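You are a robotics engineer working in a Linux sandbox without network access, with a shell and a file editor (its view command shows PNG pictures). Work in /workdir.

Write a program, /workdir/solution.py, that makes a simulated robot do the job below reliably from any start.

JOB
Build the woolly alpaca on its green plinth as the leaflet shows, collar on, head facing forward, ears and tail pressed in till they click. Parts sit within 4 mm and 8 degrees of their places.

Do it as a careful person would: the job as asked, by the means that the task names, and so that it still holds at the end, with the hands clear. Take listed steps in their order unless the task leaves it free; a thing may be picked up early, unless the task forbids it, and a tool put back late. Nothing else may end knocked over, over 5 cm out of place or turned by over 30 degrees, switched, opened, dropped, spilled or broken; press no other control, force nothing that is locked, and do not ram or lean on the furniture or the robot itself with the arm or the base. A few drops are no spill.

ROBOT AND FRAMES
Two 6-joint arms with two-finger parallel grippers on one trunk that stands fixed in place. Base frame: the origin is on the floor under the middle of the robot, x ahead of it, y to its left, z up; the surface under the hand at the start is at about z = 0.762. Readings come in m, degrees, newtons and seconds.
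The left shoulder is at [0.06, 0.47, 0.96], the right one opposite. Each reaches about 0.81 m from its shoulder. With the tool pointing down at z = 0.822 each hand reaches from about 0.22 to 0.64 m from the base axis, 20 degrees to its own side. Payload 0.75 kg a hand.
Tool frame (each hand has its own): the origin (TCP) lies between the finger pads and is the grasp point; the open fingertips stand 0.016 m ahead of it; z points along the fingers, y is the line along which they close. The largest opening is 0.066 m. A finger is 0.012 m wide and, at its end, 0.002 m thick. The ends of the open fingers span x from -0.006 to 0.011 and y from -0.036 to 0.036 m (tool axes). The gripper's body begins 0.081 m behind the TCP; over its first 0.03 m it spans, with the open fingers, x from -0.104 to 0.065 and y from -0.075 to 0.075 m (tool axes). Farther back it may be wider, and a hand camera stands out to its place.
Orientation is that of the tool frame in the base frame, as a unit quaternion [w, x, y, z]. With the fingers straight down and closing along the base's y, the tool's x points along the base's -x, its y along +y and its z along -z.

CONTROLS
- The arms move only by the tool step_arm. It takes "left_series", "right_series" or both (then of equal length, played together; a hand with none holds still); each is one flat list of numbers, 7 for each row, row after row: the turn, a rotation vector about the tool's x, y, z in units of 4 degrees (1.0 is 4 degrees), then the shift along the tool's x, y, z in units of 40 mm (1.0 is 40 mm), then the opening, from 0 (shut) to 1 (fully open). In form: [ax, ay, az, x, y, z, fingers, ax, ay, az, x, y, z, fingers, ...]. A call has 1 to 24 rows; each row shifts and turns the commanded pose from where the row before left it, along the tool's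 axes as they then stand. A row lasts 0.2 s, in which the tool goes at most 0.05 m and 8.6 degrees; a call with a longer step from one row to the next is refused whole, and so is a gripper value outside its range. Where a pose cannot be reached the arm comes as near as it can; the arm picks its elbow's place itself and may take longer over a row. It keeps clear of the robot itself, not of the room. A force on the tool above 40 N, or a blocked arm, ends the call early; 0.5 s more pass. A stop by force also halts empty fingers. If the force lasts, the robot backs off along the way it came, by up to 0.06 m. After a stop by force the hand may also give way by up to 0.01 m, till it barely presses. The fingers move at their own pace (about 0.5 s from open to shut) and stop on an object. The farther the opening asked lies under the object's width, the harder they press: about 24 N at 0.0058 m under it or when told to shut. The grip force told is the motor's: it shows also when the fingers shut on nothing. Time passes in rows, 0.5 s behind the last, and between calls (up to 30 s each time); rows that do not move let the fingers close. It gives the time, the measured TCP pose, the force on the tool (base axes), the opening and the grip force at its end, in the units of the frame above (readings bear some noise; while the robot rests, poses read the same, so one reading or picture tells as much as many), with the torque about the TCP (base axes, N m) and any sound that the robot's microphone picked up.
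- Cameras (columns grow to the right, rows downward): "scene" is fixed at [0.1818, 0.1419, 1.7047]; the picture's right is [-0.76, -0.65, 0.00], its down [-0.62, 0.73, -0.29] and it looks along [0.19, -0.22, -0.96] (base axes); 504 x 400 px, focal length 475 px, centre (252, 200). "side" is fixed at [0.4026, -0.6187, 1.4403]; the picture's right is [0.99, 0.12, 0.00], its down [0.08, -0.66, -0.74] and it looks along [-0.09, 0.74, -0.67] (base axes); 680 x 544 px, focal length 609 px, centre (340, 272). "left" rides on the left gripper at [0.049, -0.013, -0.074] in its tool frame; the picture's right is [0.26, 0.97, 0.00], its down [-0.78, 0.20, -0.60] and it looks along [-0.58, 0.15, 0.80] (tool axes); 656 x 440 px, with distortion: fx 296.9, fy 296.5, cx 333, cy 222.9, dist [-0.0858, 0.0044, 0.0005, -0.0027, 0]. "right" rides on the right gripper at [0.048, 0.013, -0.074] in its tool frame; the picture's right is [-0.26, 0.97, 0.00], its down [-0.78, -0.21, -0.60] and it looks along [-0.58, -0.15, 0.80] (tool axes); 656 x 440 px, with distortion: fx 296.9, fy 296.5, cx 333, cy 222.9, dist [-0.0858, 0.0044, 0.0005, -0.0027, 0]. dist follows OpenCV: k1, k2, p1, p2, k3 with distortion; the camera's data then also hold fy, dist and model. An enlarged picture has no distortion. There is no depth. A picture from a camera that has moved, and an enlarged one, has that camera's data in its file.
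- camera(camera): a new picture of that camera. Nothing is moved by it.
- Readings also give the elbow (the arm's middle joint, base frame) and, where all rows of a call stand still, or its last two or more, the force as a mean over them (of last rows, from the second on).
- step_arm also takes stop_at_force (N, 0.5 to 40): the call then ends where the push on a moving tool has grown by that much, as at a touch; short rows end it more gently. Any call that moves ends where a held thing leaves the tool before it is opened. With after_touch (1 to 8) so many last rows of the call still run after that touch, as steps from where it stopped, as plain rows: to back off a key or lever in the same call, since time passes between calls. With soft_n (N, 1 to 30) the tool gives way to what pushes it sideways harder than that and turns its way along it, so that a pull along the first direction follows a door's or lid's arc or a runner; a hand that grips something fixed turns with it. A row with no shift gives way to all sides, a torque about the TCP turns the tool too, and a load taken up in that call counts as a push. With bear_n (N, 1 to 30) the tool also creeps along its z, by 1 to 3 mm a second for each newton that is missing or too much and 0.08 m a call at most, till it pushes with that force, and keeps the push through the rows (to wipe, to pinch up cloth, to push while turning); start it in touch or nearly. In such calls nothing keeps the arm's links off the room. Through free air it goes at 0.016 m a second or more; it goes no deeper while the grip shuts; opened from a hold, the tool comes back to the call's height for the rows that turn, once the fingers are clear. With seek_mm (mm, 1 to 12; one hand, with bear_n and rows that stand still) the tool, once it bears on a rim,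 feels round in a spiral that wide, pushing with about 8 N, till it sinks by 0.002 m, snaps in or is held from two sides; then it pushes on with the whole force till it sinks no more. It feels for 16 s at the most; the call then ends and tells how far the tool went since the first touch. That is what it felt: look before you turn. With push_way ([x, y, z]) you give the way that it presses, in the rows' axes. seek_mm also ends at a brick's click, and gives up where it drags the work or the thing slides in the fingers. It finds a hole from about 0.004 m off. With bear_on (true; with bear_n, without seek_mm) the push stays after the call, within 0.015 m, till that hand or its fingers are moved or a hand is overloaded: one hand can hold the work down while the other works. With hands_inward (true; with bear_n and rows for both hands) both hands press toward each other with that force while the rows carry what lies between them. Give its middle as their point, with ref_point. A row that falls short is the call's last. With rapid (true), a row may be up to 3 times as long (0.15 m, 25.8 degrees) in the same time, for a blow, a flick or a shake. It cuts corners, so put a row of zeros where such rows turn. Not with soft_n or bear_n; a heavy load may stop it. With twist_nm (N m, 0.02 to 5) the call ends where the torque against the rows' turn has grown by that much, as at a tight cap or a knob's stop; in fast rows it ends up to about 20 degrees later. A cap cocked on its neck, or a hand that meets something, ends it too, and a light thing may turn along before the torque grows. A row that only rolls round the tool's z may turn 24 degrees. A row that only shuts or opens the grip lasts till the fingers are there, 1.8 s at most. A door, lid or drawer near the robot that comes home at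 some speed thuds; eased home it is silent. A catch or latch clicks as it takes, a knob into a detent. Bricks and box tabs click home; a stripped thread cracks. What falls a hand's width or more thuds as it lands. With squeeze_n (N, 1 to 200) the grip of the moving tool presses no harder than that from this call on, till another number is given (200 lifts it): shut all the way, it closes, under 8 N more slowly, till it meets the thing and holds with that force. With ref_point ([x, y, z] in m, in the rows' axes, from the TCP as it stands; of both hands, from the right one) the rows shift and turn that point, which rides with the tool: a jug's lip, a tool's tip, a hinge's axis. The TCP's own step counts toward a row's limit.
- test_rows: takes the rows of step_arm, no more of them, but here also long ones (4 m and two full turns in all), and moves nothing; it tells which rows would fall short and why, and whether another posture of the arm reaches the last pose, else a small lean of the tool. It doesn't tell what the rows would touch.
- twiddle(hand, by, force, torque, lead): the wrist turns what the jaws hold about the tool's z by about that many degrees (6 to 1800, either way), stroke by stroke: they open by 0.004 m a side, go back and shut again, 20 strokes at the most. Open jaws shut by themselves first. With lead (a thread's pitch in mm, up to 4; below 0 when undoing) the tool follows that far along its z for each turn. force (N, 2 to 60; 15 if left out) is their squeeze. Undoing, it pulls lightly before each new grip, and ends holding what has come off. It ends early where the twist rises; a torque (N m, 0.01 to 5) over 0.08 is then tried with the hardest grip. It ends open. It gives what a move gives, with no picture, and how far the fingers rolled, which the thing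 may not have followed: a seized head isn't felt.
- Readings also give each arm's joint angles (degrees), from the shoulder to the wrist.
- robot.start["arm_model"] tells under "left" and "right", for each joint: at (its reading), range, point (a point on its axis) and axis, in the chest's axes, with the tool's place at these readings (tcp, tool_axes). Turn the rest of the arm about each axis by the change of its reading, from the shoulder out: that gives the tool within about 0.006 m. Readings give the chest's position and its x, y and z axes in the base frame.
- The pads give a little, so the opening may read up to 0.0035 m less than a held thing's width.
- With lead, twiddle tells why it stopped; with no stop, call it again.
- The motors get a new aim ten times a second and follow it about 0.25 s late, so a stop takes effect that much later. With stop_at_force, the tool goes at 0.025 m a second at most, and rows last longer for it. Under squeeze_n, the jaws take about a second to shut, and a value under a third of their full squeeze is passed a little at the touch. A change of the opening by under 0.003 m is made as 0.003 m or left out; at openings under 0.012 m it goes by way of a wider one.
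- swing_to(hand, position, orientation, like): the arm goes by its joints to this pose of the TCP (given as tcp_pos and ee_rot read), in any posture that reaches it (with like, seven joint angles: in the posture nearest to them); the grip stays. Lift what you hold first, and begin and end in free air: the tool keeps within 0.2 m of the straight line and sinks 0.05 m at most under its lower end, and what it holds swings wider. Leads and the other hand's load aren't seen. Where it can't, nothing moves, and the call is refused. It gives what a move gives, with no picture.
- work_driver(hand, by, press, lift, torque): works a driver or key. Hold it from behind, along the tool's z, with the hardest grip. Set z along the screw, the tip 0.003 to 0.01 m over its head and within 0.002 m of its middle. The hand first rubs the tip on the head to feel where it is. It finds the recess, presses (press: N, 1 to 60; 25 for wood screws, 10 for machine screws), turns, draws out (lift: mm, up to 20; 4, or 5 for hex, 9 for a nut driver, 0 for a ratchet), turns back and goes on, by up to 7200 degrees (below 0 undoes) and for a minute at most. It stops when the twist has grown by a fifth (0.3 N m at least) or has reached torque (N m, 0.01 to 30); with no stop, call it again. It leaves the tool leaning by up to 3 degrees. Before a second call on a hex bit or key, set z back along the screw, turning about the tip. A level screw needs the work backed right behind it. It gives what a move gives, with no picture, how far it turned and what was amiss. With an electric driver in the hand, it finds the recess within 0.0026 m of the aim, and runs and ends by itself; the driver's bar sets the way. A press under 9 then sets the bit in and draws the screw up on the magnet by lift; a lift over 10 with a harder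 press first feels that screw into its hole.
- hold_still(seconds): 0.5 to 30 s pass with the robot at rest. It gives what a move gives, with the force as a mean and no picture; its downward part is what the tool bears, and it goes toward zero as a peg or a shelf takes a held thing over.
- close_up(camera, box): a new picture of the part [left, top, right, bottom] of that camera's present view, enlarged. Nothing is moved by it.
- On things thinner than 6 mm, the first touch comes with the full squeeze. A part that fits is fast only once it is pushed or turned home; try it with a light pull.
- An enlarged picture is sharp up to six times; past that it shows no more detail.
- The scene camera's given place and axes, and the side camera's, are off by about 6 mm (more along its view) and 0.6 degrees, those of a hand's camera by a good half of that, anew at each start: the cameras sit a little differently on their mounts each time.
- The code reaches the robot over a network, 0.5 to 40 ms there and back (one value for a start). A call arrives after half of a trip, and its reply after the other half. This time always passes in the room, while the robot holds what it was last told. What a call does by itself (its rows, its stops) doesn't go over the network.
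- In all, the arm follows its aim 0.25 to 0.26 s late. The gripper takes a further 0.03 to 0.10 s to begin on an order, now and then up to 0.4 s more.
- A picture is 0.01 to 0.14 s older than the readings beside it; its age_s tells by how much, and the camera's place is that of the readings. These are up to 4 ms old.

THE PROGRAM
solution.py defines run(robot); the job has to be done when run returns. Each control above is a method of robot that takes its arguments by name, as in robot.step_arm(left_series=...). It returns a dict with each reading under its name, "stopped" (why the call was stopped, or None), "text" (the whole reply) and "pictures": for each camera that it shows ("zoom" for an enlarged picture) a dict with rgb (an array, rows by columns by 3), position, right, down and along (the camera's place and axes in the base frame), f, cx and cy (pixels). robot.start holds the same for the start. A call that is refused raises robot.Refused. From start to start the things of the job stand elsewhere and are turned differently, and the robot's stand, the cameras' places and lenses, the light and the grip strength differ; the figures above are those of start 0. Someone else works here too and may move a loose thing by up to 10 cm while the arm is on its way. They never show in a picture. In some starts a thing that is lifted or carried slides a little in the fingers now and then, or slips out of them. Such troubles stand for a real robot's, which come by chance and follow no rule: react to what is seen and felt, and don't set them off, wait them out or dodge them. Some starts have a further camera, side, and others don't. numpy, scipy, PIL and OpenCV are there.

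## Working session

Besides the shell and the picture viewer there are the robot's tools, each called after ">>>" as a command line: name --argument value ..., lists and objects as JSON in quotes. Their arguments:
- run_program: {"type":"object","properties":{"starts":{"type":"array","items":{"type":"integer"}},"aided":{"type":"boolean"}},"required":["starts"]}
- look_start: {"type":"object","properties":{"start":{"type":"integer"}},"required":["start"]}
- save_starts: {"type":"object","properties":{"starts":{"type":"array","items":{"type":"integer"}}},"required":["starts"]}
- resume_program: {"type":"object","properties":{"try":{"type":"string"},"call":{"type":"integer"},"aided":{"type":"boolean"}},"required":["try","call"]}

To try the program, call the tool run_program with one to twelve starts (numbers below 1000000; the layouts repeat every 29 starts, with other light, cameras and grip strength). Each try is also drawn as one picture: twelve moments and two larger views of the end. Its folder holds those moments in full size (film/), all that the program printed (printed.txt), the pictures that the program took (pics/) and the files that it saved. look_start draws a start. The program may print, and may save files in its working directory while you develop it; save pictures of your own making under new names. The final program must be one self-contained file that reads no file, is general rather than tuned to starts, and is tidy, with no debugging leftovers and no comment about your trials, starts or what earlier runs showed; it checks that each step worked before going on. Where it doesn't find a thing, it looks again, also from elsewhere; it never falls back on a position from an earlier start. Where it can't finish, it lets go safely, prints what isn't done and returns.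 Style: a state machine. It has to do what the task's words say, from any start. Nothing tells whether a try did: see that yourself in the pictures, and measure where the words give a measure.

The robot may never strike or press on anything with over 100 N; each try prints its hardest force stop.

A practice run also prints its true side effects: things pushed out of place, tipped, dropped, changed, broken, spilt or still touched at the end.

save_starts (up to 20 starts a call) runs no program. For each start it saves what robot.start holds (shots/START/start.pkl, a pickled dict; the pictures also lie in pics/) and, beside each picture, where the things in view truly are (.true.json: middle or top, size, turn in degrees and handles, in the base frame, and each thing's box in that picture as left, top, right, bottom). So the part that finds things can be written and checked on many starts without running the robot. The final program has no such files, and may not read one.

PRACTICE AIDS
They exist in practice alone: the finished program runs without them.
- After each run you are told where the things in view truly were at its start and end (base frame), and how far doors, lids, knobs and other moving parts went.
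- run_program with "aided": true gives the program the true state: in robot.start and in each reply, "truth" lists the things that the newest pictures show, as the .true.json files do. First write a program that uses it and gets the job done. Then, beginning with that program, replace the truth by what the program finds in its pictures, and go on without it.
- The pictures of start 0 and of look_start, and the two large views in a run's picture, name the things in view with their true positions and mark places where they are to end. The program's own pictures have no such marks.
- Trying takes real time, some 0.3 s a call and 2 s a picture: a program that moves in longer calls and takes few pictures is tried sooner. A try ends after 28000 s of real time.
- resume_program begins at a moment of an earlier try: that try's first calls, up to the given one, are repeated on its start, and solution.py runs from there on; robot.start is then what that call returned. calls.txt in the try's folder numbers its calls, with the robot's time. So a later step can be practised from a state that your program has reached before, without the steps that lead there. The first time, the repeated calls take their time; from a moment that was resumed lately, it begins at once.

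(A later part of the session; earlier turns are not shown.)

```bash
cd /workdir; cat src/b_vision.py
```

```text
# ----------------------------------------------------------------------------------------------
# Fitting shapes to pictures
# ----------------------------------------------------------------------------------------------

Samples = namedtuple("Samples", "points tangents cues tolerances")
SHAPE_ERROR = spread(0.12, 0.2)


def project(lens, T, points):
    """Pixels and depths of points (base frame) for a camera at T."""
    local = (np.reshape(points, (-1, 3)) - T[:3, 3]) @ T[:3, :3]
    flat = local[:, :2] / np.maximum(local[:, 2:], 1e-3)
    if "dist" in lens:
        k1, k2, p1, p2 = lens["dist"][:4]
        x, y = flat.T
        r2 = np.minimum(x * x + y * y, 3.0)
        gain = 1 + k1 * r2 + k2 * r2 * r2
        flat = np.c_[x * gain + 2 * p1 * x * y + p2 * (r2 + 2 * x * x),
                     y * gain + 2 * p2 * x * y + p1 * (r2 + 2 * y * y)]
    return flat * (lens["f"], lens.get("fy", lens["f"])) + (lens["cx"] - 0.5, lens["cy"] - 0.5), local[:, 2]


class Shot:
    """One picture, with the frame of the camera that took it."""

    def __init__(self, picture, camera):
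        self.camera, self.rgb = camera, np.ascontiguousarray(picture["rgb"])
        self.lens, self.focal = {k: v for k, v in picture.items() if k != "rgb"}, picture["f"]
        self.size = np.array(self.rgb.shape[1::-1])
        self.smooth = cv2.GaussianBlur(self.rgb.astype(np.float32), (0, 0), 0.9)

    def project(self, points):
        return project(self.lens, self.camera.world, points)

    def shows(self, points, margin=3):
        pixels, depth = self.project(points)
        return (depth > 0.02) & (pixels > margin).all(1) & (pixels < self.size - 1 - margin).all(1)

    def colours(self, pixels):
        grid = np.asarray(pixels, np.float32)
        return cv2.remap(self.smooth, grid, None, cv2.INTER_LINEAR, borderMode=cv2.BORDER_REPLICATE)

    @cached_property
    def edge_maps(self):
        """At half size, how plainly an edge runs in each of eight directions."""
        dx, dy = (cv2.Sobel(self.smooth, cv2.CV_32F, *order, scale=0.125) for order in ((1, 0), (0, 1)))
        total = np.ones((1, 3), np.float32)
        xx, xy, yy = (cv2.transform(v, total) for v in (dx * dx, dx * dy, dy * dy))
        size, angle = cv2.cartToPolar(xx - yy, 2 * xy)
        level = cv2.blur(cv2.transform(self.smooth, total), (7, 7)) / 1.73 + 40
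        size = np.sqrt(size)
        strength = np.clip(((size - 0.6 * cv2.blur(size, (9, 9))) / level - 0.003) / 0.012, 0, 1)
        strength = (strength * 200).astype(np.uint8)
        sector = (angle * (8 / math.pi)).astype(np.uint8) % 16
        maps = []
        for k in range(8):
            gain = np.zeros(256, np.uint8)
            gain[(2 * k + np.arange(-2, 2)) % 16] = 170, 255, 255, 170
            found = cv2.dilate(cv2.multiply(strength, cv2.LUT(sector, gain), scale=1 / 255), np.ones((3, 3)))
            maps.append(cv2.GaussianBlur(cv2.resize(found, None, fx=0.5, fy=0.5, interpolation=cv2.INTER_AREA),
                                         (0, 0), 0.7))
        maps = np.array(maps, np.int16)
        return np.maximum(maps - maps.sum(0, dtype=np.int16) // 12, 0).astype(np.uint8)

    def normals(self, points, tangents):
        """Pixels of edge points, their depths, and the edges' normals in the picture."""
        pixels, depth = self.project(points)
        along = self.project(points + 1e-4 * tangents)[0] - pixels
        along /= np.maximum(np.linalg.norm(along, axis=1, keepdims=True), 1e-12)
        return pixels, depth, np.c_[-along[:, 1], along[:, 0]]


def edge_samples(shot, thing, solids, spacing=5.0, most=220):
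    """Points on the thing's edges that the shot should show, in the thing's own frame.

    The tangents run so that the normal in the picture points out of the outline."""
    T, eye = thing.world, shot.camera.world[:3, 3]
    edges = thing.shape.edges
    to_eye = apply(inverse(T), eye) - edges[:, :3]
    to_eye /= np.linalg.norm(to_eye, axis=1, keepdims=True)
    first, second = (np.einsum("ij,ij->i", to_eye, edges[:, k:k + 3]) for k in (6, 9))
    rim = (first > 0) != (second > 0)
    seen = rim | ((edges[:, 12] > 0) & (np.minimum(first, second) > 0.12))
    edges, flip = edges[seen], (rim & (first > 0))[seen]
    span = edges[:, 3:6] - edges[:, :3]
    depth = max(norm(eye - T[:3, 3]), 0.04)
    lengths = np.linalg.norm(np.cross(span, to_eye[seen]), axis=1) * shot.focal / depth
    ends = np.cumsum(lengths)
    if not len(ends):
        return Samples(np.zeros((0, 3)), np.zeros((0, 3)), np.zeros(0, int), np.zeros(0))
    step = max(spacing, ends[-1] / (2 * most))
    marks = np.arange(step / 2, ends[-1], step)
    k = np.searchsorted(ends, marks)
    points = edges[k, 3:6] - span[k] * ((ends[k] - marks) / lengths[k])[:, None]
    tangents = span[k] / np.linalg.norm(span[k], axis=1, keepdims=True) * np.where(flip[k], -1, 1)[:, None]
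    keep = np.nonzero(shot.shows(apply(T, points)))[0]
    lifted = apply(T, points[keep] + np.outer(edges[k[keep], 12] == 2, UP) * 1.2 * MM)
    keep = keep[~solids.hide(lifted, eye)]
    if len(keep) > most:
        keep = keep[np.linspace(0, len(keep) - 1, most).astype(int)]
    return Samples(points[keep], tangents[keep], edges[k[keep], 13].astype(int), edges[k[keep], 14])


def edge_candidates(shot, pixels, normals, cues, reach, keep=4):
    """The strongest edges across each sample: their offsets in pixels and their merits (0 to 1)."""
    steps = np.arange(-reach - 2, reach + 3, dtype=np.float32)
    line = pixels[:, None] + steps[None, :, None] * normals[:, None]
    along = 1.3 * np.c_[normals[:, 1], -normals[:, 0]][:, None]
    before, middle, after = (shot.colours(line + k * along) for k in (-1, 0, 1))
    colour = (before + middle + after) / 3
    slope = (colour[:, 2:] - colour[:, :-2]) / 2
    colour = colour[:, 1:-1]
    level = np.sqrt((colour * colour).sum(2))
    size = np.sqrt((slope * slope).sum(2))
    aslant = np.sqrt(((after - before)[:, 1:-1] ** 2).sum(2)) / 2.6
    brighter = (slope * colour).sum(2) / (level + 1e-3)
    hue = np.sqrt(np.maximum(size * size - brighter * brighter, 0))
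    strength = np.choose(cues[:, None], [np.hypot(size, 2 * hue), 5 * hue, brighter]) * (aslant < 0.6 * size)
    strength = (strength / (level + 40))[:, 1:-1]
    low, peak, high = size[:, :-2], size[:, 1:-1], size[:, 2:]
    merit = np.where((peak > low) & (peak >= high), np.clip((strength - 0.008) / 0.04, 0, None), 0)
    offsets = steps[2:-2] + 0.5 * (low - high) / np.minimum(low - 2 * peak + high, -1e-6)
    best = np.argsort(-merit, axis=1)[:, :keep]
    merit = np.take_along_axis(merit, best, 1)
    return np.take_along_axis(offsets, best, 1), merit / (0.5 + merit)


def direction_bins(normals):
    return np.round(np.arctan2(normals[:, 1], normals[:, 0]) * (8 / math.pi)).astype(int) % 8


def slide(maps, layers, pixels, low, high):
    """The mean of maps[layer] at the pixels (half size), for each shift from low to high."""
    height, width = maps.shape[1:]
    total = np.zeros((high[1] - low[1] + 1, high[0] - low[0] + 1), np.uint16)
    for layer, (x, y) in zip(layers, (np.round(pixels / 2 - 0.25).astype(int) + low).tolist()):
        x0, y0, x1, y1 = max(x, 0), max(y, 0), min(x + total.shape[1], width), min(y + total.shape[0], height)
        if x0 < x1 and y0 < y1:
            total[y0 - y:y1 - y, x0 - x:x1 - x] += maps[layer, y0:y1, x0:x1]
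    return total.astype(np.float32) / (200 * max(len(pixels), 1))


class Match:
    """The samples of one thing in one shot, with the edges found near them."""

    def __init__(self, shot, thing, solids):
        self.shot, self.thing = shot, thing
        self.samples = edge_samples(shot, thing, solids)
        self.count = len(self.samples.points)
        T = thing.world
        self.pixels, depth, self.normals = shot.normals(apply(T, self.samples.points),
                                                        self.samples.tangents @ T[:3, :3].T)
        self.sigma = np.hypot(0.4, self.samples.tolerances * shot.focal / np.maximum(depth, 0.02))
        self.offsets = self.merits = None
        self.agree, self.blur = 0.0, 0.5

    def search(self, reach):
        self.offsets, self.merits = edge_candidates(self.shot, self.pixels, self.normals, self.samples.cues, reach)

    def jacobian(self):
        """How far each sample has moved across its edge, and how it moves with a twist of the thing."""
        T, C = self.thing.world, self.shot.camera.world
        points = apply(T, self.samples.points)
        pixels, depth = self.shot.project(points)
        across = self.normals @ C[:3, :2].T
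        slant = np.einsum("ij,ij->i", across, points - C[:3, 3]) / depth
        gradient = (across - slant[:, None] * C[:3, 2]) * (self.shot.focal / depth)[:, None]
        moved = np.einsum("ij,ij->i", pixels - self.pixels, self.normals)
        return moved, np.hstack([gradient, np.cross(points - T[:3, 3], gradient)])

    def pull(self):
        """Information and gradient for a twist of the thing; each sample is drawn to the edges near it."""
        moved, jacobian = self.jacobian()
        gaps = self.offsets - moved[:, None]
        draw = self.merits * np.exp(-0.5 * (gaps / np.hypot(1.5 * self.sigma, self.blur)[:, None]) ** 2)
        total = draw.sum(1)
        self.agree = float(np.mean(np.minimum(total / 0.3, 1)))
        weights = 0.3 / (total + 0.08) / (self.sigma ** 2 + 0.25 * self.blur ** 2)
        information = jacobian.T @ (jacobian * (weights * total)[:, None])
        soften = np.linalg.inv(np.eye(6) + information @ SHAPE_ERROR)
        return soften @ information, soften @ (jacobian.T @ (weights * (draw * gaps).sum(1)))


class Belief:
    """The joint uncertainty of all frames whose place is estimated."""

    def __init__(self):
        self.slots, self.covariance = {}, np.zeros((0, 0))

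    def restart(self, frame, covariance):
        if frame not in self.slots:
            self.slots[frame] = np.arange(6) + len(self.covariance)
            self.covariance = np.pad(self.covariance, (0, 6))
        self.fade(frame, 0.0, covariance)

    def fade(self, frame, keep, covariance):
        """Keeps that share of the frame's error, and adds a new one."""
        slot = self.slots[frame]
        self.covariance[slot] *= keep
        self.covariance[:, slot] *= keep
        self.covariance[np.ix_(slot, slot)] += covariance

    def loosen(self, frame, covariance):
        self.fade(frame, 1.0, covariance)


class Fit:
    """Moves things and cameras, as far as the belief lets them, till the things' edges lie on the shots'.

    It ends by keep(), which the belief learns from, or by undo()."""

    def __init__(self, belief, shots, things, blockers, only=None):
        self.belief, self.shots, self.things, self.blockers = belief, shots, things, blockers
        chains = [f for leaf in things + [s.camera for s in shots] for f in leaf.chain()]
        self.frames = only or [f for f in dict.fromkeys(chains) if f in belief.slots]
        self.states = [f.state() for f in self.frames]
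        self.slots = np.concatenate([belief.slots[f] for f in self.frames])
        self.prior = belief.covariance[np.ix_(self.slots, self.slots)]
        self.change = np.zeros(len(self.slots))
        self.information, self.drive = np.zeros_like(self.prior), np.zeros_like(self.change)
        self.matches = []

    def jump(self, change):
        self.change = change
        for k, (frame, state) in enumerate(zip(self.frames, self.states)):
            frame.displace(state, change[6 * k:6 * k + 6])

    def resume(self):
        """Goes on from wherever the frames have been put meanwhile."""
        self.change = np.concatenate([f.change_from(state) for f, state in zip(self.frames, self.states)])
        return self

    def sample(self):
        solids = Solids(self.blockers)
        self.matches = [m for m in (Match(s, t, solids) for s in self.shots for t in self.things) if m.count >= 5]
        for match in self.matches:
            moved, moving, origin = match.thing.chain(), match.shot.camera.chain(), match.thing.world[:3, 3]
            signs = [(f in moved) - (f in moving) for f in self.frames]
            match.lever = np.hstack([sign * f.lever(origin) if sign else np.zeros((6, 6))
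                                     for f, sign in zip(self.frames, signs)])

    def step(self, gain=1.0):
        self.information = np.zeros_like(self.prior)
        gradient = np.zeros_like(self.change)
        for match in self.matches:
            information, pull = match.pull()
            self.information += gain * match.lever.T @ information @ match.lever
            gradient += gain * match.lever.T @ pull
        self.drive = np.linalg.solve(np.eye(len(gradient)) + self.information @ self.prior,
                                     gradient + self.information @ self.change)
        self.jump(self.prior @ self.drive)

    def doubt(self, match):
        """How far, in pixels, the match's edges may be from where the belief had them."""
        jacobian = match.jacobian()[1]
        return math.sqrt(np.mean(np.sum(jacobian @ (match.lever @ self.prior @ match.lever.T) * jacobian, axis=1)))

    def lock_on(self, span):
        """Takes up the common shift in the first shot, up to span pixels, that suits the things best."""
        self.sample()
        self.matches = [m for m in self.matches if m.shot is self.shots[0]]
        if not self.matches:
            return self
        pixels, normals = np.vstack([m.pixels for m in self.matches]), np.vstack([m.normals for m in self.matches])
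        some, half = slice(None, None, 1 + len(pixels) // 300), int(span / 2) + 1
        score = slide(self.shots[0].edge_maps, direction_bins(normals[some]), pixels[some], (-half,) * 2, (half,) * 2)
        steps = np.arange(-half, half + 1) / half
        shift = 2.0 * (np.array(cv2.minMaxLoc(score * (1 - 0.15 * np.add.outer(steps ** 2, steps ** 2)))[3]) - half)
        for match in self.matches:
            match.offsets, match.merits, match.blur = (match.normals @ shift)[:, None], np.ones((match.count, 1)), 1e3
        self.step(1e5)
        return self

    def run(self, widest=9.0):
        """Draws in from blurs of at most widest pixels."""
        self.sample()
        blurs = {(m.shot, m.thing): min(max(self.doubt(m), 1.5), widest) for m in self.matches}
        while True:
            last = max(blurs.values(), default=0) <= 2.0
            for match in self.matches:
                match.blur = blurs.get((match.shot, match.thing), 1.5)
                match.search(int(2 * match.blur + 2))
            for _ in range(4 if last else 3):
                self.step()
                for match in self.matches:
                    match.blur = max(0.68 * match.blur, 0.5)
            if last:
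                return self
            blurs = {key: max(0.36 * blur, 1.5) for key, blur in blurs.items()}
            self.sample()

    def seen(self, thing=None):
        return sum(m.count for m in self.matches if thing in (None, m.thing))

    def agreement(self, thing=None):
        return sum(m.agree * m.count for m in self.matches if thing in (None, m.thing)) / (self.seen(thing) + 3)

    def strain(self):
        """The squared distance from the belief, in standard deviations."""
        return float(self.change @ self.drive)

    def undo(self):
        self.jump(np.zeros_like(self.change))

    def keep(self):
        belief = self.belief
        shared = belief.covariance[:, self.slots]
        change = shared @ self.drive
        for frame, slot in belief.slots.items():
            if frame not in self.frames:
                frame.displace(frame.state(), change[slot])
        gain = np.linalg.solve(np.eye(len(self.slots)) + self.information @ self.prior, self.information)
        covariance = belief.covariance - shared @ gain @ shared.T
        belief.covariance = (covariance + covariance.T) / 2
```

```bash
cd /workdir; cat src/d_arm.py src/g_senses.py
```

```text
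# ----------------------------------------------------------------------------------------------
# The arms
# ----------------------------------------------------------------------------------------------

UPPER_ARM, FOREARM, WRIST_TO_TCP = np.array([0.05955, 0.0, 0.3]), 0.3, 0.1997
LOWEST = np.radians([-175, -104, 2, -175, -105, -175])
HIGHEST = np.radians([175, 70, 178, 175, 126, 175])
DOWN = np.diag([-1.0, 1.0, -1.0])
FULL_OPENING = 0.066
FINGERTIP = np.array([3.5, 0.0, 16.0]) * MM

# Friction and weight keep a joint this far above its command while it turns up, and down.
LAG_RISING = np.radians([-0.08, 0.3, 0.2, -0.1, -0.05, -0.1])
LAG_FALLING = np.radians([0.08, 1.6, 0.85, 0.1, 0.15, 0.1])
STIFFNESS = np.array([43.0, 265.0, 227.0, 78.0, 37.0, 10.4])
UNMODELLED = spread(0.5, 0.13)


def finger_shapes(side):
    slices = [(16, -1.5, 8.7, 0, 1.6), (-30, -21.5, 17, 3.7, 24.5), (-47, -29, 28, 5, 27.5), (-69, -22, 16, 6, 26)]
    slices = [(z, x0, x1, side * y0, side * y1) for z, x0, x1, y0, y1 in slices]
    return Shape().boxes(*slices[:2]), Shape().boxes(*slices[1:])


def palm_shape(side):
    blocks = [(-94, -69, -22, 16, -76, 76), (-200, -90, -36, 24, -30, 30), (-140, -92, -120, -66, -23, 23),
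              (-140, -116, -66, -36, -20, 20), (-100, -78, 16, 62, 13 * side - 13, 13 * side + 13)]
    shape = Shape()
    for low, high, *span in blocks:
        shape.boxes((low, *span), (high, *span))
    return shape


FINGER_SHAPES = {side: finger_shapes(side) for side in (1, -1)}
FOREARM_SHAPE = Shape().boxes((-25, -25, 25, -38, 38), (150, -25, 25, -38, 38)).boxes(
    (150, -36, 36, -40, 40), (322, -36, 36, -40, 40))
UPPER_ARM_SHAPE = Shape().boxes((0, -25, 25, -50, 50), (310, -25, 70, -45, 45))


class Linkage(Frame):
    """From an arm's shoulder to its TCP. Its unknowns are the errors of the six joint readings."""

    def __init__(self, side, shoulder):
        super().__init__("linkage", parent=shoulder)
        self.side, self.reading, self.errors = side, np.zeros(6), np.zeros(6)

    def links(self, angles):
        """The upper arm's, forearm's and TCP's poses from the shoulder, and the joints' axes."""
        a, b, c, d, e, f = angles
        upper = rot_z(self.side * a) @ rot_y(b)
        fore = upper @ rot_y(c)
        rolled = fore @ rot_z(self.side * d)
        tool = rolled @ rot_y(e) @ rot_z(self.side * f)
        elbow = upper @ UPPER_ARM
        tcp = elbow + FOREARM * fore[:, 2] + WRIST_TO_TCP * tool[:, 2]
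        axes = self.side * UP, upper[:, 1], upper[:, 1], self.side * fore[:, 2], rolled[:, 1], self.side * tool[:, 2]
        return pose(upper), pose(rolled, elbow), pose(tool, tcp), np.array(axes)

    def tcp(self, angles):
        return self.links(angles)[2]

    def jacobian(self, angles):
        """The TCP's twist for each joint, in the shoulder's axes."""
        _, fore, tool, axes = self.links(angles)
        pivots = np.array([(0, 0, 0), (0, 0, 0), fore[:3, 3]] + [tool[:3, 3] - WRIST_TO_TCP * tool[:3, 2]] * 3)
        return np.vstack([np.cross(axes, tool[:3, 3] - pivots).T, axes.T])

    def solutions(self, T):
        """The joint angles, elbow up, that put the TCP at T from the shoulder."""
        wrist = T[:3, 3] - WRIST_TO_TCP * T[:3, 2]
        upper, kink = norm(UPPER_ARM), math.atan2(UPPER_ARM[0], UPPER_ARM[2])
        cosine = (wrist @ wrist - upper ** 2 - FOREARM ** 2) / (2 * upper * FOREARM)
        if abs(cosine) > 1:
            return []
        bend, waist = math.acos(cosine), heading(wrist)
        lean = (math.atan2(math.hypot(wrist[0], wrist[1]), wrist[2]) - kink
                - math.atan2(FOREARM * math.sin(bend), upper + FOREARM * cosine))
        M = (rot_z(waist) @ rot_y(lean + bend + kink)).T @ T[:3, :3]
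        pitch = math.atan2(math.hypot(M[0, 2], M[1, 2]), M[2, 2])
        return [np.array([self.side * waist, lean, bend + kink, self.side * math.atan2(k * M[1, 2], k * M[0, 2]),
                          k * pitch, self.side * math.atan2(k * M[2, 1], -k * M[2, 0])]) for k in (1, -1)]

    def state(self):
        return self.errors

    def displace(self, state, change):
        self.errors = state + change
        self.local = self.tcp(self.reading + self.errors)

    def change_from(self, state):
        return self.errors - state

    def lever(self, point):
        return super().lever(point) @ self.jacobian(self.reading + self.errors)


def camera_pose(picture):
    left, _, right = np.linalg.svd(np.array([picture["right"], picture["down"], picture["along"]]).T)
    return pose(left @ right, picture["position"])


class Arm:
    """One arm: where it truly is, what it was told, and how to get it somewhere despite its friction."""

    def __init__(self, robot, hand, belief):
        self.robot, self.hand, self.belief = robot, hand, belief
        side = 1 if hand == "right" else -1
        self.origin = np.array([0.06, -0.47 * side, 0.96])
        self.shoulder = Frame("shoulder", pose(p=self.origin))
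        self.linkage = Linkage(side, self.shoulder)
        self.tool = Frame("tool", parent=self.linkage, shape=palm_shape(side))
        self.fingers = [Frame("finger", parent=self.tool, shape=s) for k in (1, -1) for s in FINGER_SHAPES[k]]
        self.upper = Frame("upper arm", parent=self.shoulder, shape=UPPER_ARM_SHAPE)
        self.fore = Frame("forearm", parent=self.shoulder, shape=FOREARM_SHAPE)
        self.limbs = [self.tool, self.upper, self.fore] + self.fingers
        belief.restart(self.shoulder, spread(2.5, (0.35, 0.35, 0.05)))
        belief.restart(self.linkage, np.diag(np.radians([1.2, 0.7, 0.7, 2.2, 1.4, 1.8]) ** 2))
        belief.restart(self.tool, UNMODELLED)
        self.width = self.opening = FULL_OPENING
        self.force, self.held = np.zeros(3), None
        self.read(robot.start)
        self.command = self.angles
        self.lens = {k: v for k, v in robot.start["pictures"][hand].items() if k != "rgb"}
        self.size = robot.start["pictures"][hand]["rgb"].shape[1::-1]
        self.mount = inverse(self.told_pose(self.angles)) @ camera_pose(self.lens)
        self.camera = Frame(hand, self.mount, self.tool)
        along = np.concatenate([self.mount[:3, 2] * 5 * MM, np.zeros(3)])
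        belief.restart(self.camera, spread(2.5, 0.4) + np.outer(along, along))

    @property
    def angles(self):
        return self.linkage.reading

    def told_pose(self, angles):
        return shifted(self.linkage.tcp(angles), self.origin)

    def pose_at(self, angles):
        """Where the tool truly is when the joints read these angles."""
        return self.shoulder.local @ self.linkage.tcp(angles + self.linkage.errors) @ self.tool.local

    def postures(self, T):
        """The readings, within the joints' ranges, that put the tool truly at T."""
        local = inverse(self.shoulder.local) @ T @ inverse(self.tool.local)
        found = [q - self.linkage.errors for q in self.linkage.solutions(local)]
        return [q for q in found if (q > LOWEST + 2.5 * DEG).all() and (q < HIGHEST - 2.5 * DEG).all()]

    def posture_near(self, T, angles):
        """The readings for T that continue from the angles, or None."""
        found = [q for q in self.postures(T) if np.abs(q - angles).max() < 70 * DEG]
        return min(found, key=lambda q: norm(q - angles), default=None)

    def refine(self, angles, twist):
        """Rounded angles, made to agree with a finer reading of the TCP's position or pose."""
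        jacobian = self.linkage.jacobian(angles)[:len(twist)]
        noise = np.diag(np.array([0.05 * MM] * 3 + [0.02 * DEG] * 3)[:len(twist)] / (0.05 * DEG)) ** 2
        return angles + jacobian.T @ np.linalg.solve(jacobian @ jacobian.T + noise, twist)

    def take_angles(self, angles):
        keep = math.exp(-norm(angles - self.angles) / (50 * DEG))
        self.belief.fade(self.tool, keep, (1.005 - keep ** 2) * UNMODELLED)
        self.tool.local = nudged(np.eye(4), keep * twist_between(np.eye(4), self.tool.local))
        self.linkage.reading = angles
        self.linkage.displace(self.linkage.errors, 0)
        self.upper.local, self.fore.local = self.linkage.links(angles + self.linkage.errors)[:2]

    def read(self, reply):
        angles = np.radians(np.delete(reply[self.hand + "_joint angles"], 2))
        self.take_angles(self.refine(angles, np.array(reply[self.hand + "_tcp_pos"]) - self.told_pose(angles)[:3, 3]))
        self.width, self.force = reply[self.hand + "_gripper_width"], np.array(reply[self.hand + "_ft_force"])
        for finger, side in zip(self.fingers, (1, 1, -1, -1)):
            finger.local = pose(p=(0, side * self.width / 2, 0))

    def read_picture(self, picture):
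        told = camera_pose(picture) @ inverse(self.mount)
        self.take_angles(self.refine(self.angles, twist_between(self.told_pose(self.angles), told)))

    def send(self, commands, **options):
        """Plays the joint commands, one a row; gives the last reply."""
        poses = [self.linkage.tcp(q) for q in [self.command] + commands]
        rows = [[*(rot_log(A[:3, :3].T @ B[:3, :3]) / (4 * DEG)), *(A[:3, :3].T @ (B[:3, 3] - A[:3, 3]) / 0.04),
                 self.opening / FULL_OPENING] for A, B in zip(poses, poses[1:])]
        for k in range(0, len(rows), 24):
            series = [float(v) for row in rows[k:k + 24] for v in row]
            reply = self.robot.step_arm(**{self.hand + "_series": series}, **options)
            self.command = commands[min(k + 24, len(rows)) - 1]
            self.read(reply)
            if reply["stopped"]:
                self.command = self.angles - (LAG_RISING + LAG_FALLING) / 2
                break
        return reply

    def pace(self, corners, speed):
        """Commands along the corners, speed metres a row at the most, easing off toward the end."""
        corners = [self.command] + corners
        dense = np.vstack([np.linspace(a, b, 2 + int(np.abs(b - a).max() / (4 * DEG)))[:-1]
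                           for a, b in zip(corners, corners[1:])] + [corners[-1]])
        poses = [self.linkage.tcp(q) for q in dense]
        twists = np.array([twist_between(A, B) for A, B in zip(poses, poses[1:])])
        effort = np.max([np.linalg.norm(twists[:, :3], axis=1) / speed,
                         np.linalg.norm(twists[:, 3:], axis=1) / (7.6 * DEG),
                         np.abs(np.diff(dense, axis=0)).max(1) / (10 * DEG)], axis=0)
        marks = np.concatenate([[0], np.cumsum(effort + 1e-9)])
        steps = [1.0] if marks[-1] < 1.0 else [0.6] + [1.0] * max(math.ceil(marks[-1] - 1.65), 0) + [0.7, 0.35]
        when = np.cumsum(steps) * marks[-1] / sum(steps)
        return list(np.array([np.interp(when, marks, column) for column in dense.T]).T)

    def follow(self, path, speed=0.044):
        """Goes through the readings of the path, leading each joint by its lag."""
        corners, before, lag = [], self.angles, self.angles - self.command
        for target in path:
            rising, falling = target - before > 0.1 * DEG, target - before < -0.1 * DEG
            lag = np.where(rising, LAG_RISING - 0.15 * DEG * (np.arange(6) == 1), np.where(falling, LAG_FALLING, lag))
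            corners += [before - lag, target - lag]
            before = target
        return self.send(self.pace(corners, speed))

    def nudge(self, target, push=0.0):
        """One corrective move toward the readings: a joint that has to turn is led across its slack first."""
        step, lag = target - self.angles, self.angles - self.command
        least = np.radians([0.03, 0.05, 0.05, 0.25, 0.15, 0.25])
        lag = np.where(step > least, np.minimum(lag, LAG_RISING + 0.05 * DEG), lag)
        lag = np.where(step < -least, np.maximum(lag, LAG_FALLING - 0.15 * (LAG_FALLING - LAG_RISING)), lag)
        return self.send(self.pace([target - lag + push], 0.02))

    def grip(self, opening):
        self.opening = min(opening, FULL_OPENING)
        return self.send([self.command])

    def miss(self, goal, point):
        """How far the point (tool frame) is from where it would be with the tool at the goal."""
        return apply(goal, point) - apply(self.tool.world, point)

    def settle(self, goal, point, tolerance, stride=0.1, tries=10):
        """Brings the point (tool frame) to its place, sinking by at most stride a move; tells if it got there."""
        for attempt in range(tries + 1):
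            miss = self.miss(goal, point)
            askew = norm(twist_between(self.tool.world, goal)[3:])
            if norm(miss[:2]) < tolerance and abs(miss[2]) < 1.5 * tolerance and askew < 1.2 * DEG:
                return True
            target = self.posture_near(shifted(goal, max(-miss[2] - stride, 0) * UP), self.angles)
            if attempt == tries or target is None or self.nudge(target)["stopped"]:
                return False

    def line(self, shift, speed=0.03):
        """Carries the tool straight by the shift, as far as the arm reaches."""
        path, T = [self.angles], self.tool.world
        for share in np.linspace(0, 1, 2 + int(norm(shift) / 0.02))[1:]:
            angles = self.posture_near(shifted(T, share * shift), path[-1])
            if angles is None:
                break
            path.append(angles)
        return self.follow(path[1:] or path, speed)


# ----------------------------------------------------------------------------------------------
# The workplace: what stands where, how to look at it, and how to get about in it
# ----------------------------------------------------------------------------------------------

PARKED = np.radians([-11.7, -40.7, 120.0, 0.0, 100.2, -11.7])
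FOUND = 0.5
AREA = (0.18, 0.68), (-0.33, 0.36)
ENLARGED = 4


def middle(thing):
    return apply(thing.world, np.mean([piece.centre for piece in thing.shape.pieces], axis=0))


def zoom_box(lens, size, camera, points, most):
    """The part of a camera's picture that holds the points, enlarged at most so many times."""
    pixels, depth = project(lens, camera.world, points)
    size = np.array(size, float)
    pixels = np.clip(pixels[depth > 0.02], 0, size) if (depth > 0.02).any() else np.array([(0, 0), size])
    low, high = pixels.min(0), pixels.max(0)
    half = size / 2 * np.clip(((high - low) / size).max(), 1 / most, 0.999)
    centre = np.clip((low + high) / 2, half + 0.01, size - half - 0.01)
    return [float(v) for v in (*(centre - half), *(centre + half))]


def ball(centre, radius):
    return centre + radius * np.vstack([np.eye(3), -np.eye(3)])


class Workplace:
    """The things on the table and the two arms, as far as the pictures have shown them."""

    def __init__(self, robot):
        self.robot, self.belief = robot, Belief()
        self.arms = [Arm(robot, hand, self.belief) for hand in HANDS]
        picture = robot.start["pictures"]["scene"]
        self.lens, self.size = {k: v for k, v in picture.items() if k != "rgb"}, picture["rgb"].shape[1::-1]
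        self.overhead = Frame("scene", camera_pose(picture))
        self.belief.restart(self.overhead, spread(8, 0.7))
        self.things, self.random = [], np.random.default_rng(0)

    def named(self, name):
        return [t for t in self.things if t.name == name]

    def other(self, arm):
        return self.arms[arm is self.arms[0]]

    def blockers(self):
        return self.things + [limb for arm in self.arms for limb in arm.limbs]

    def obstacles(self, arm):
        return Solids([t for t in self.things if t is not arm.held] + self.other(arm).limbs + [STAND])

    def snap(self, arm, points, most=4.0):
        """A picture of the points from the arm's camera."""
        box = zoom_box(arm.lens, arm.size, arm.camera, points, most)
        picture = self.robot.close_up(camera=arm.hand, box=box)["pictures"]["zoom"]
        arm.read_picture(picture)
        return Shot(picture, arm.camera)

    def snap_overhead(self, points, most=4.0):
        box = zoom_box(self.lens, self.size, self.overhead, points, most)
        return Shot(self.robot.close_up(camera="scene", box=box)["pictures"]["zoom"], self.overhead)

    def survey_shot(self):
        """The whole work area from overhead, pieced together from enlarged pictures."""
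        tile = np.array(self.size) // ENLARGED
        area = [(x, y, TABLE_Z) for x in np.linspace(*AREA[0], 12) for y in np.linspace(*AREA[1], 16)]
        cells = np.unique(np.clip(project(self.lens, self.overhead.world, area)[0] // tile, 0, ENLARGED - 1), axis=0)
        cells = cells.astype(int)
        first = cells.min(0)
        rgb = np.zeros((*((cells.max(0) - first + 1) * self.size)[::-1], 3), np.uint8)
        for cell in cells:
            box = [int(v) for v in (*(cell * tile), *((cell + 1) * tile))]
            picture = self.robot.close_up(camera="scene", box=box)["pictures"]["zoom"]
            left, top = (cell - first) * self.size
            rgb[top:top + self.size[1], left:left + self.size[0]] = picture["rgb"]
        return Shot(dict(picture, rgb=rgb, cx=picture["cx"] + left, cy=picture["cy"] + top), self.overhead)

    def retry_fit(self, shots, thing, tries):
        """Fits one thing afresh from guesses all over its uncertainty, and leaves it at the best."""
        fit = Fit(self.belief, shots, [thing], self.blockers(), [thing])
        best = -1.0, fit.change
        for k in range(tries):
            fit.jump(self.random.multivariate_normal(np.zeros(6), fit.prior * (k > 0), method="eigh"))
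            if k % 2 == 0:
                fit.lock_on(40)
            score = fit.run(5).agreement() - 0.004 * fit.strain()
            best = max(best, (score, fit.change), key=lambda pair: pair[0])
            if score > 0.8:
                break
        fit.jump(best[1])

    def study(self, shots, targets=()):
        """Corrects the belief by the shots. Gives, for each thing in view, how well it matched."""
        blockers, scores = self.blockers(), {}
        things = [t for t in self.things if len(t.shape.edges)
                  and any(s.shows(apply(t.world, t.shape.cloud(20))).any() for s in shots)]
        for _ in range(3):
            if not things:
                break
            fit = Fit(self.belief, shots, things, blockers).run()
            scores.update({t: fit.agreement(t) for t in things if fit.seen(t) >= 12})
            if any(t in things and scores.get(t, 1) < 0.68 for t in targets):
                fit.undo()
                for target in targets:
                    if target in things and scores.get(target, 1) < 0.68:
                        self.retry_fit(shots, target, 8)
                fit.resume().run(2.0)
                scores.update({t: fit.agreement(t) for t in things if fit.seen(t) >= 12})
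            wrong = [t for t in things if scores.get(t, 1) < FOUND - 0.08]
            if not wrong:
                fit.keep()
                break
            fit.undo()
            things = [t for t in things if t not in wrong]
        return scores

    def travel(self, arm, goal):
        """Takes the arm through free air to the readings; tells whether it got there."""
        load = None if arm.held is None else apply(arm.held.local, arm.held.shape.cloud(8))
        path, room = find_way(arm, goal, self.obstacles(arm), load)
        if room < -0.012:
            return False
        return not arm.follow(path)["stopped"]

    def park(self):
        for arm in sorted(self.arms, key=lambda a: -a.tool.world[2, 3]):
            if norm(arm.angles - PARKED) > 8 * DEG:
                self.travel(arm, PARKED)

    def calibrate(self, arm):
        """Looks at the kit from several postures, which shows how the arm and its camera truly sit."""
        kit = [t for t in self.things if t.name in ("plinth", "body", "leg rack", "parts rack", "head")]
        centre = np.mean([middle(t) for t in kit], axis=0)
        bearing = heading(centre - arm.origin)
        for swing, elevation, roll, distance in ((0, 62, 0, 0.34), (12, 72, 65, 0.30), (-25, 42, 20, 0.29),
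                                                 (10, 50, -30, 0.27), (-10, 76, -85, 0.29), (0, 70, -10, 0.26)):
            T = viewing_pose(arm, centre, bearing + swing * DEG, elevation * DEG, distance, roll * DEG)
            angles = min(arm.postures(T), key=lambda q: abs(q[3]), default=None)
            if angles is None or clearance(arm, angles, arm.width, self.obstacles(arm)) < ROOM - MM:
                continue
            self.travel(arm, angles)
            picture = self.robot.camera(camera=arm.hand)["pictures"][arm.hand]
            arm.read_picture(picture)
            shots = [Shot(picture, arm.camera)]
            fit = Fit(self.belief, shots, [t for t in self.things if t.name in SHAPES], self.blockers())
            fit.sample()
            doubt = np.mean([fit.doubt(match) for match in fit.matches] or [0])
            if doubt > 3 and fit.lock_on(min(3 * doubt, 50)).run(6).agreement() > FOUND:
                fit.keep()
            else:
                fit.undo()
                self.study(shots)
```

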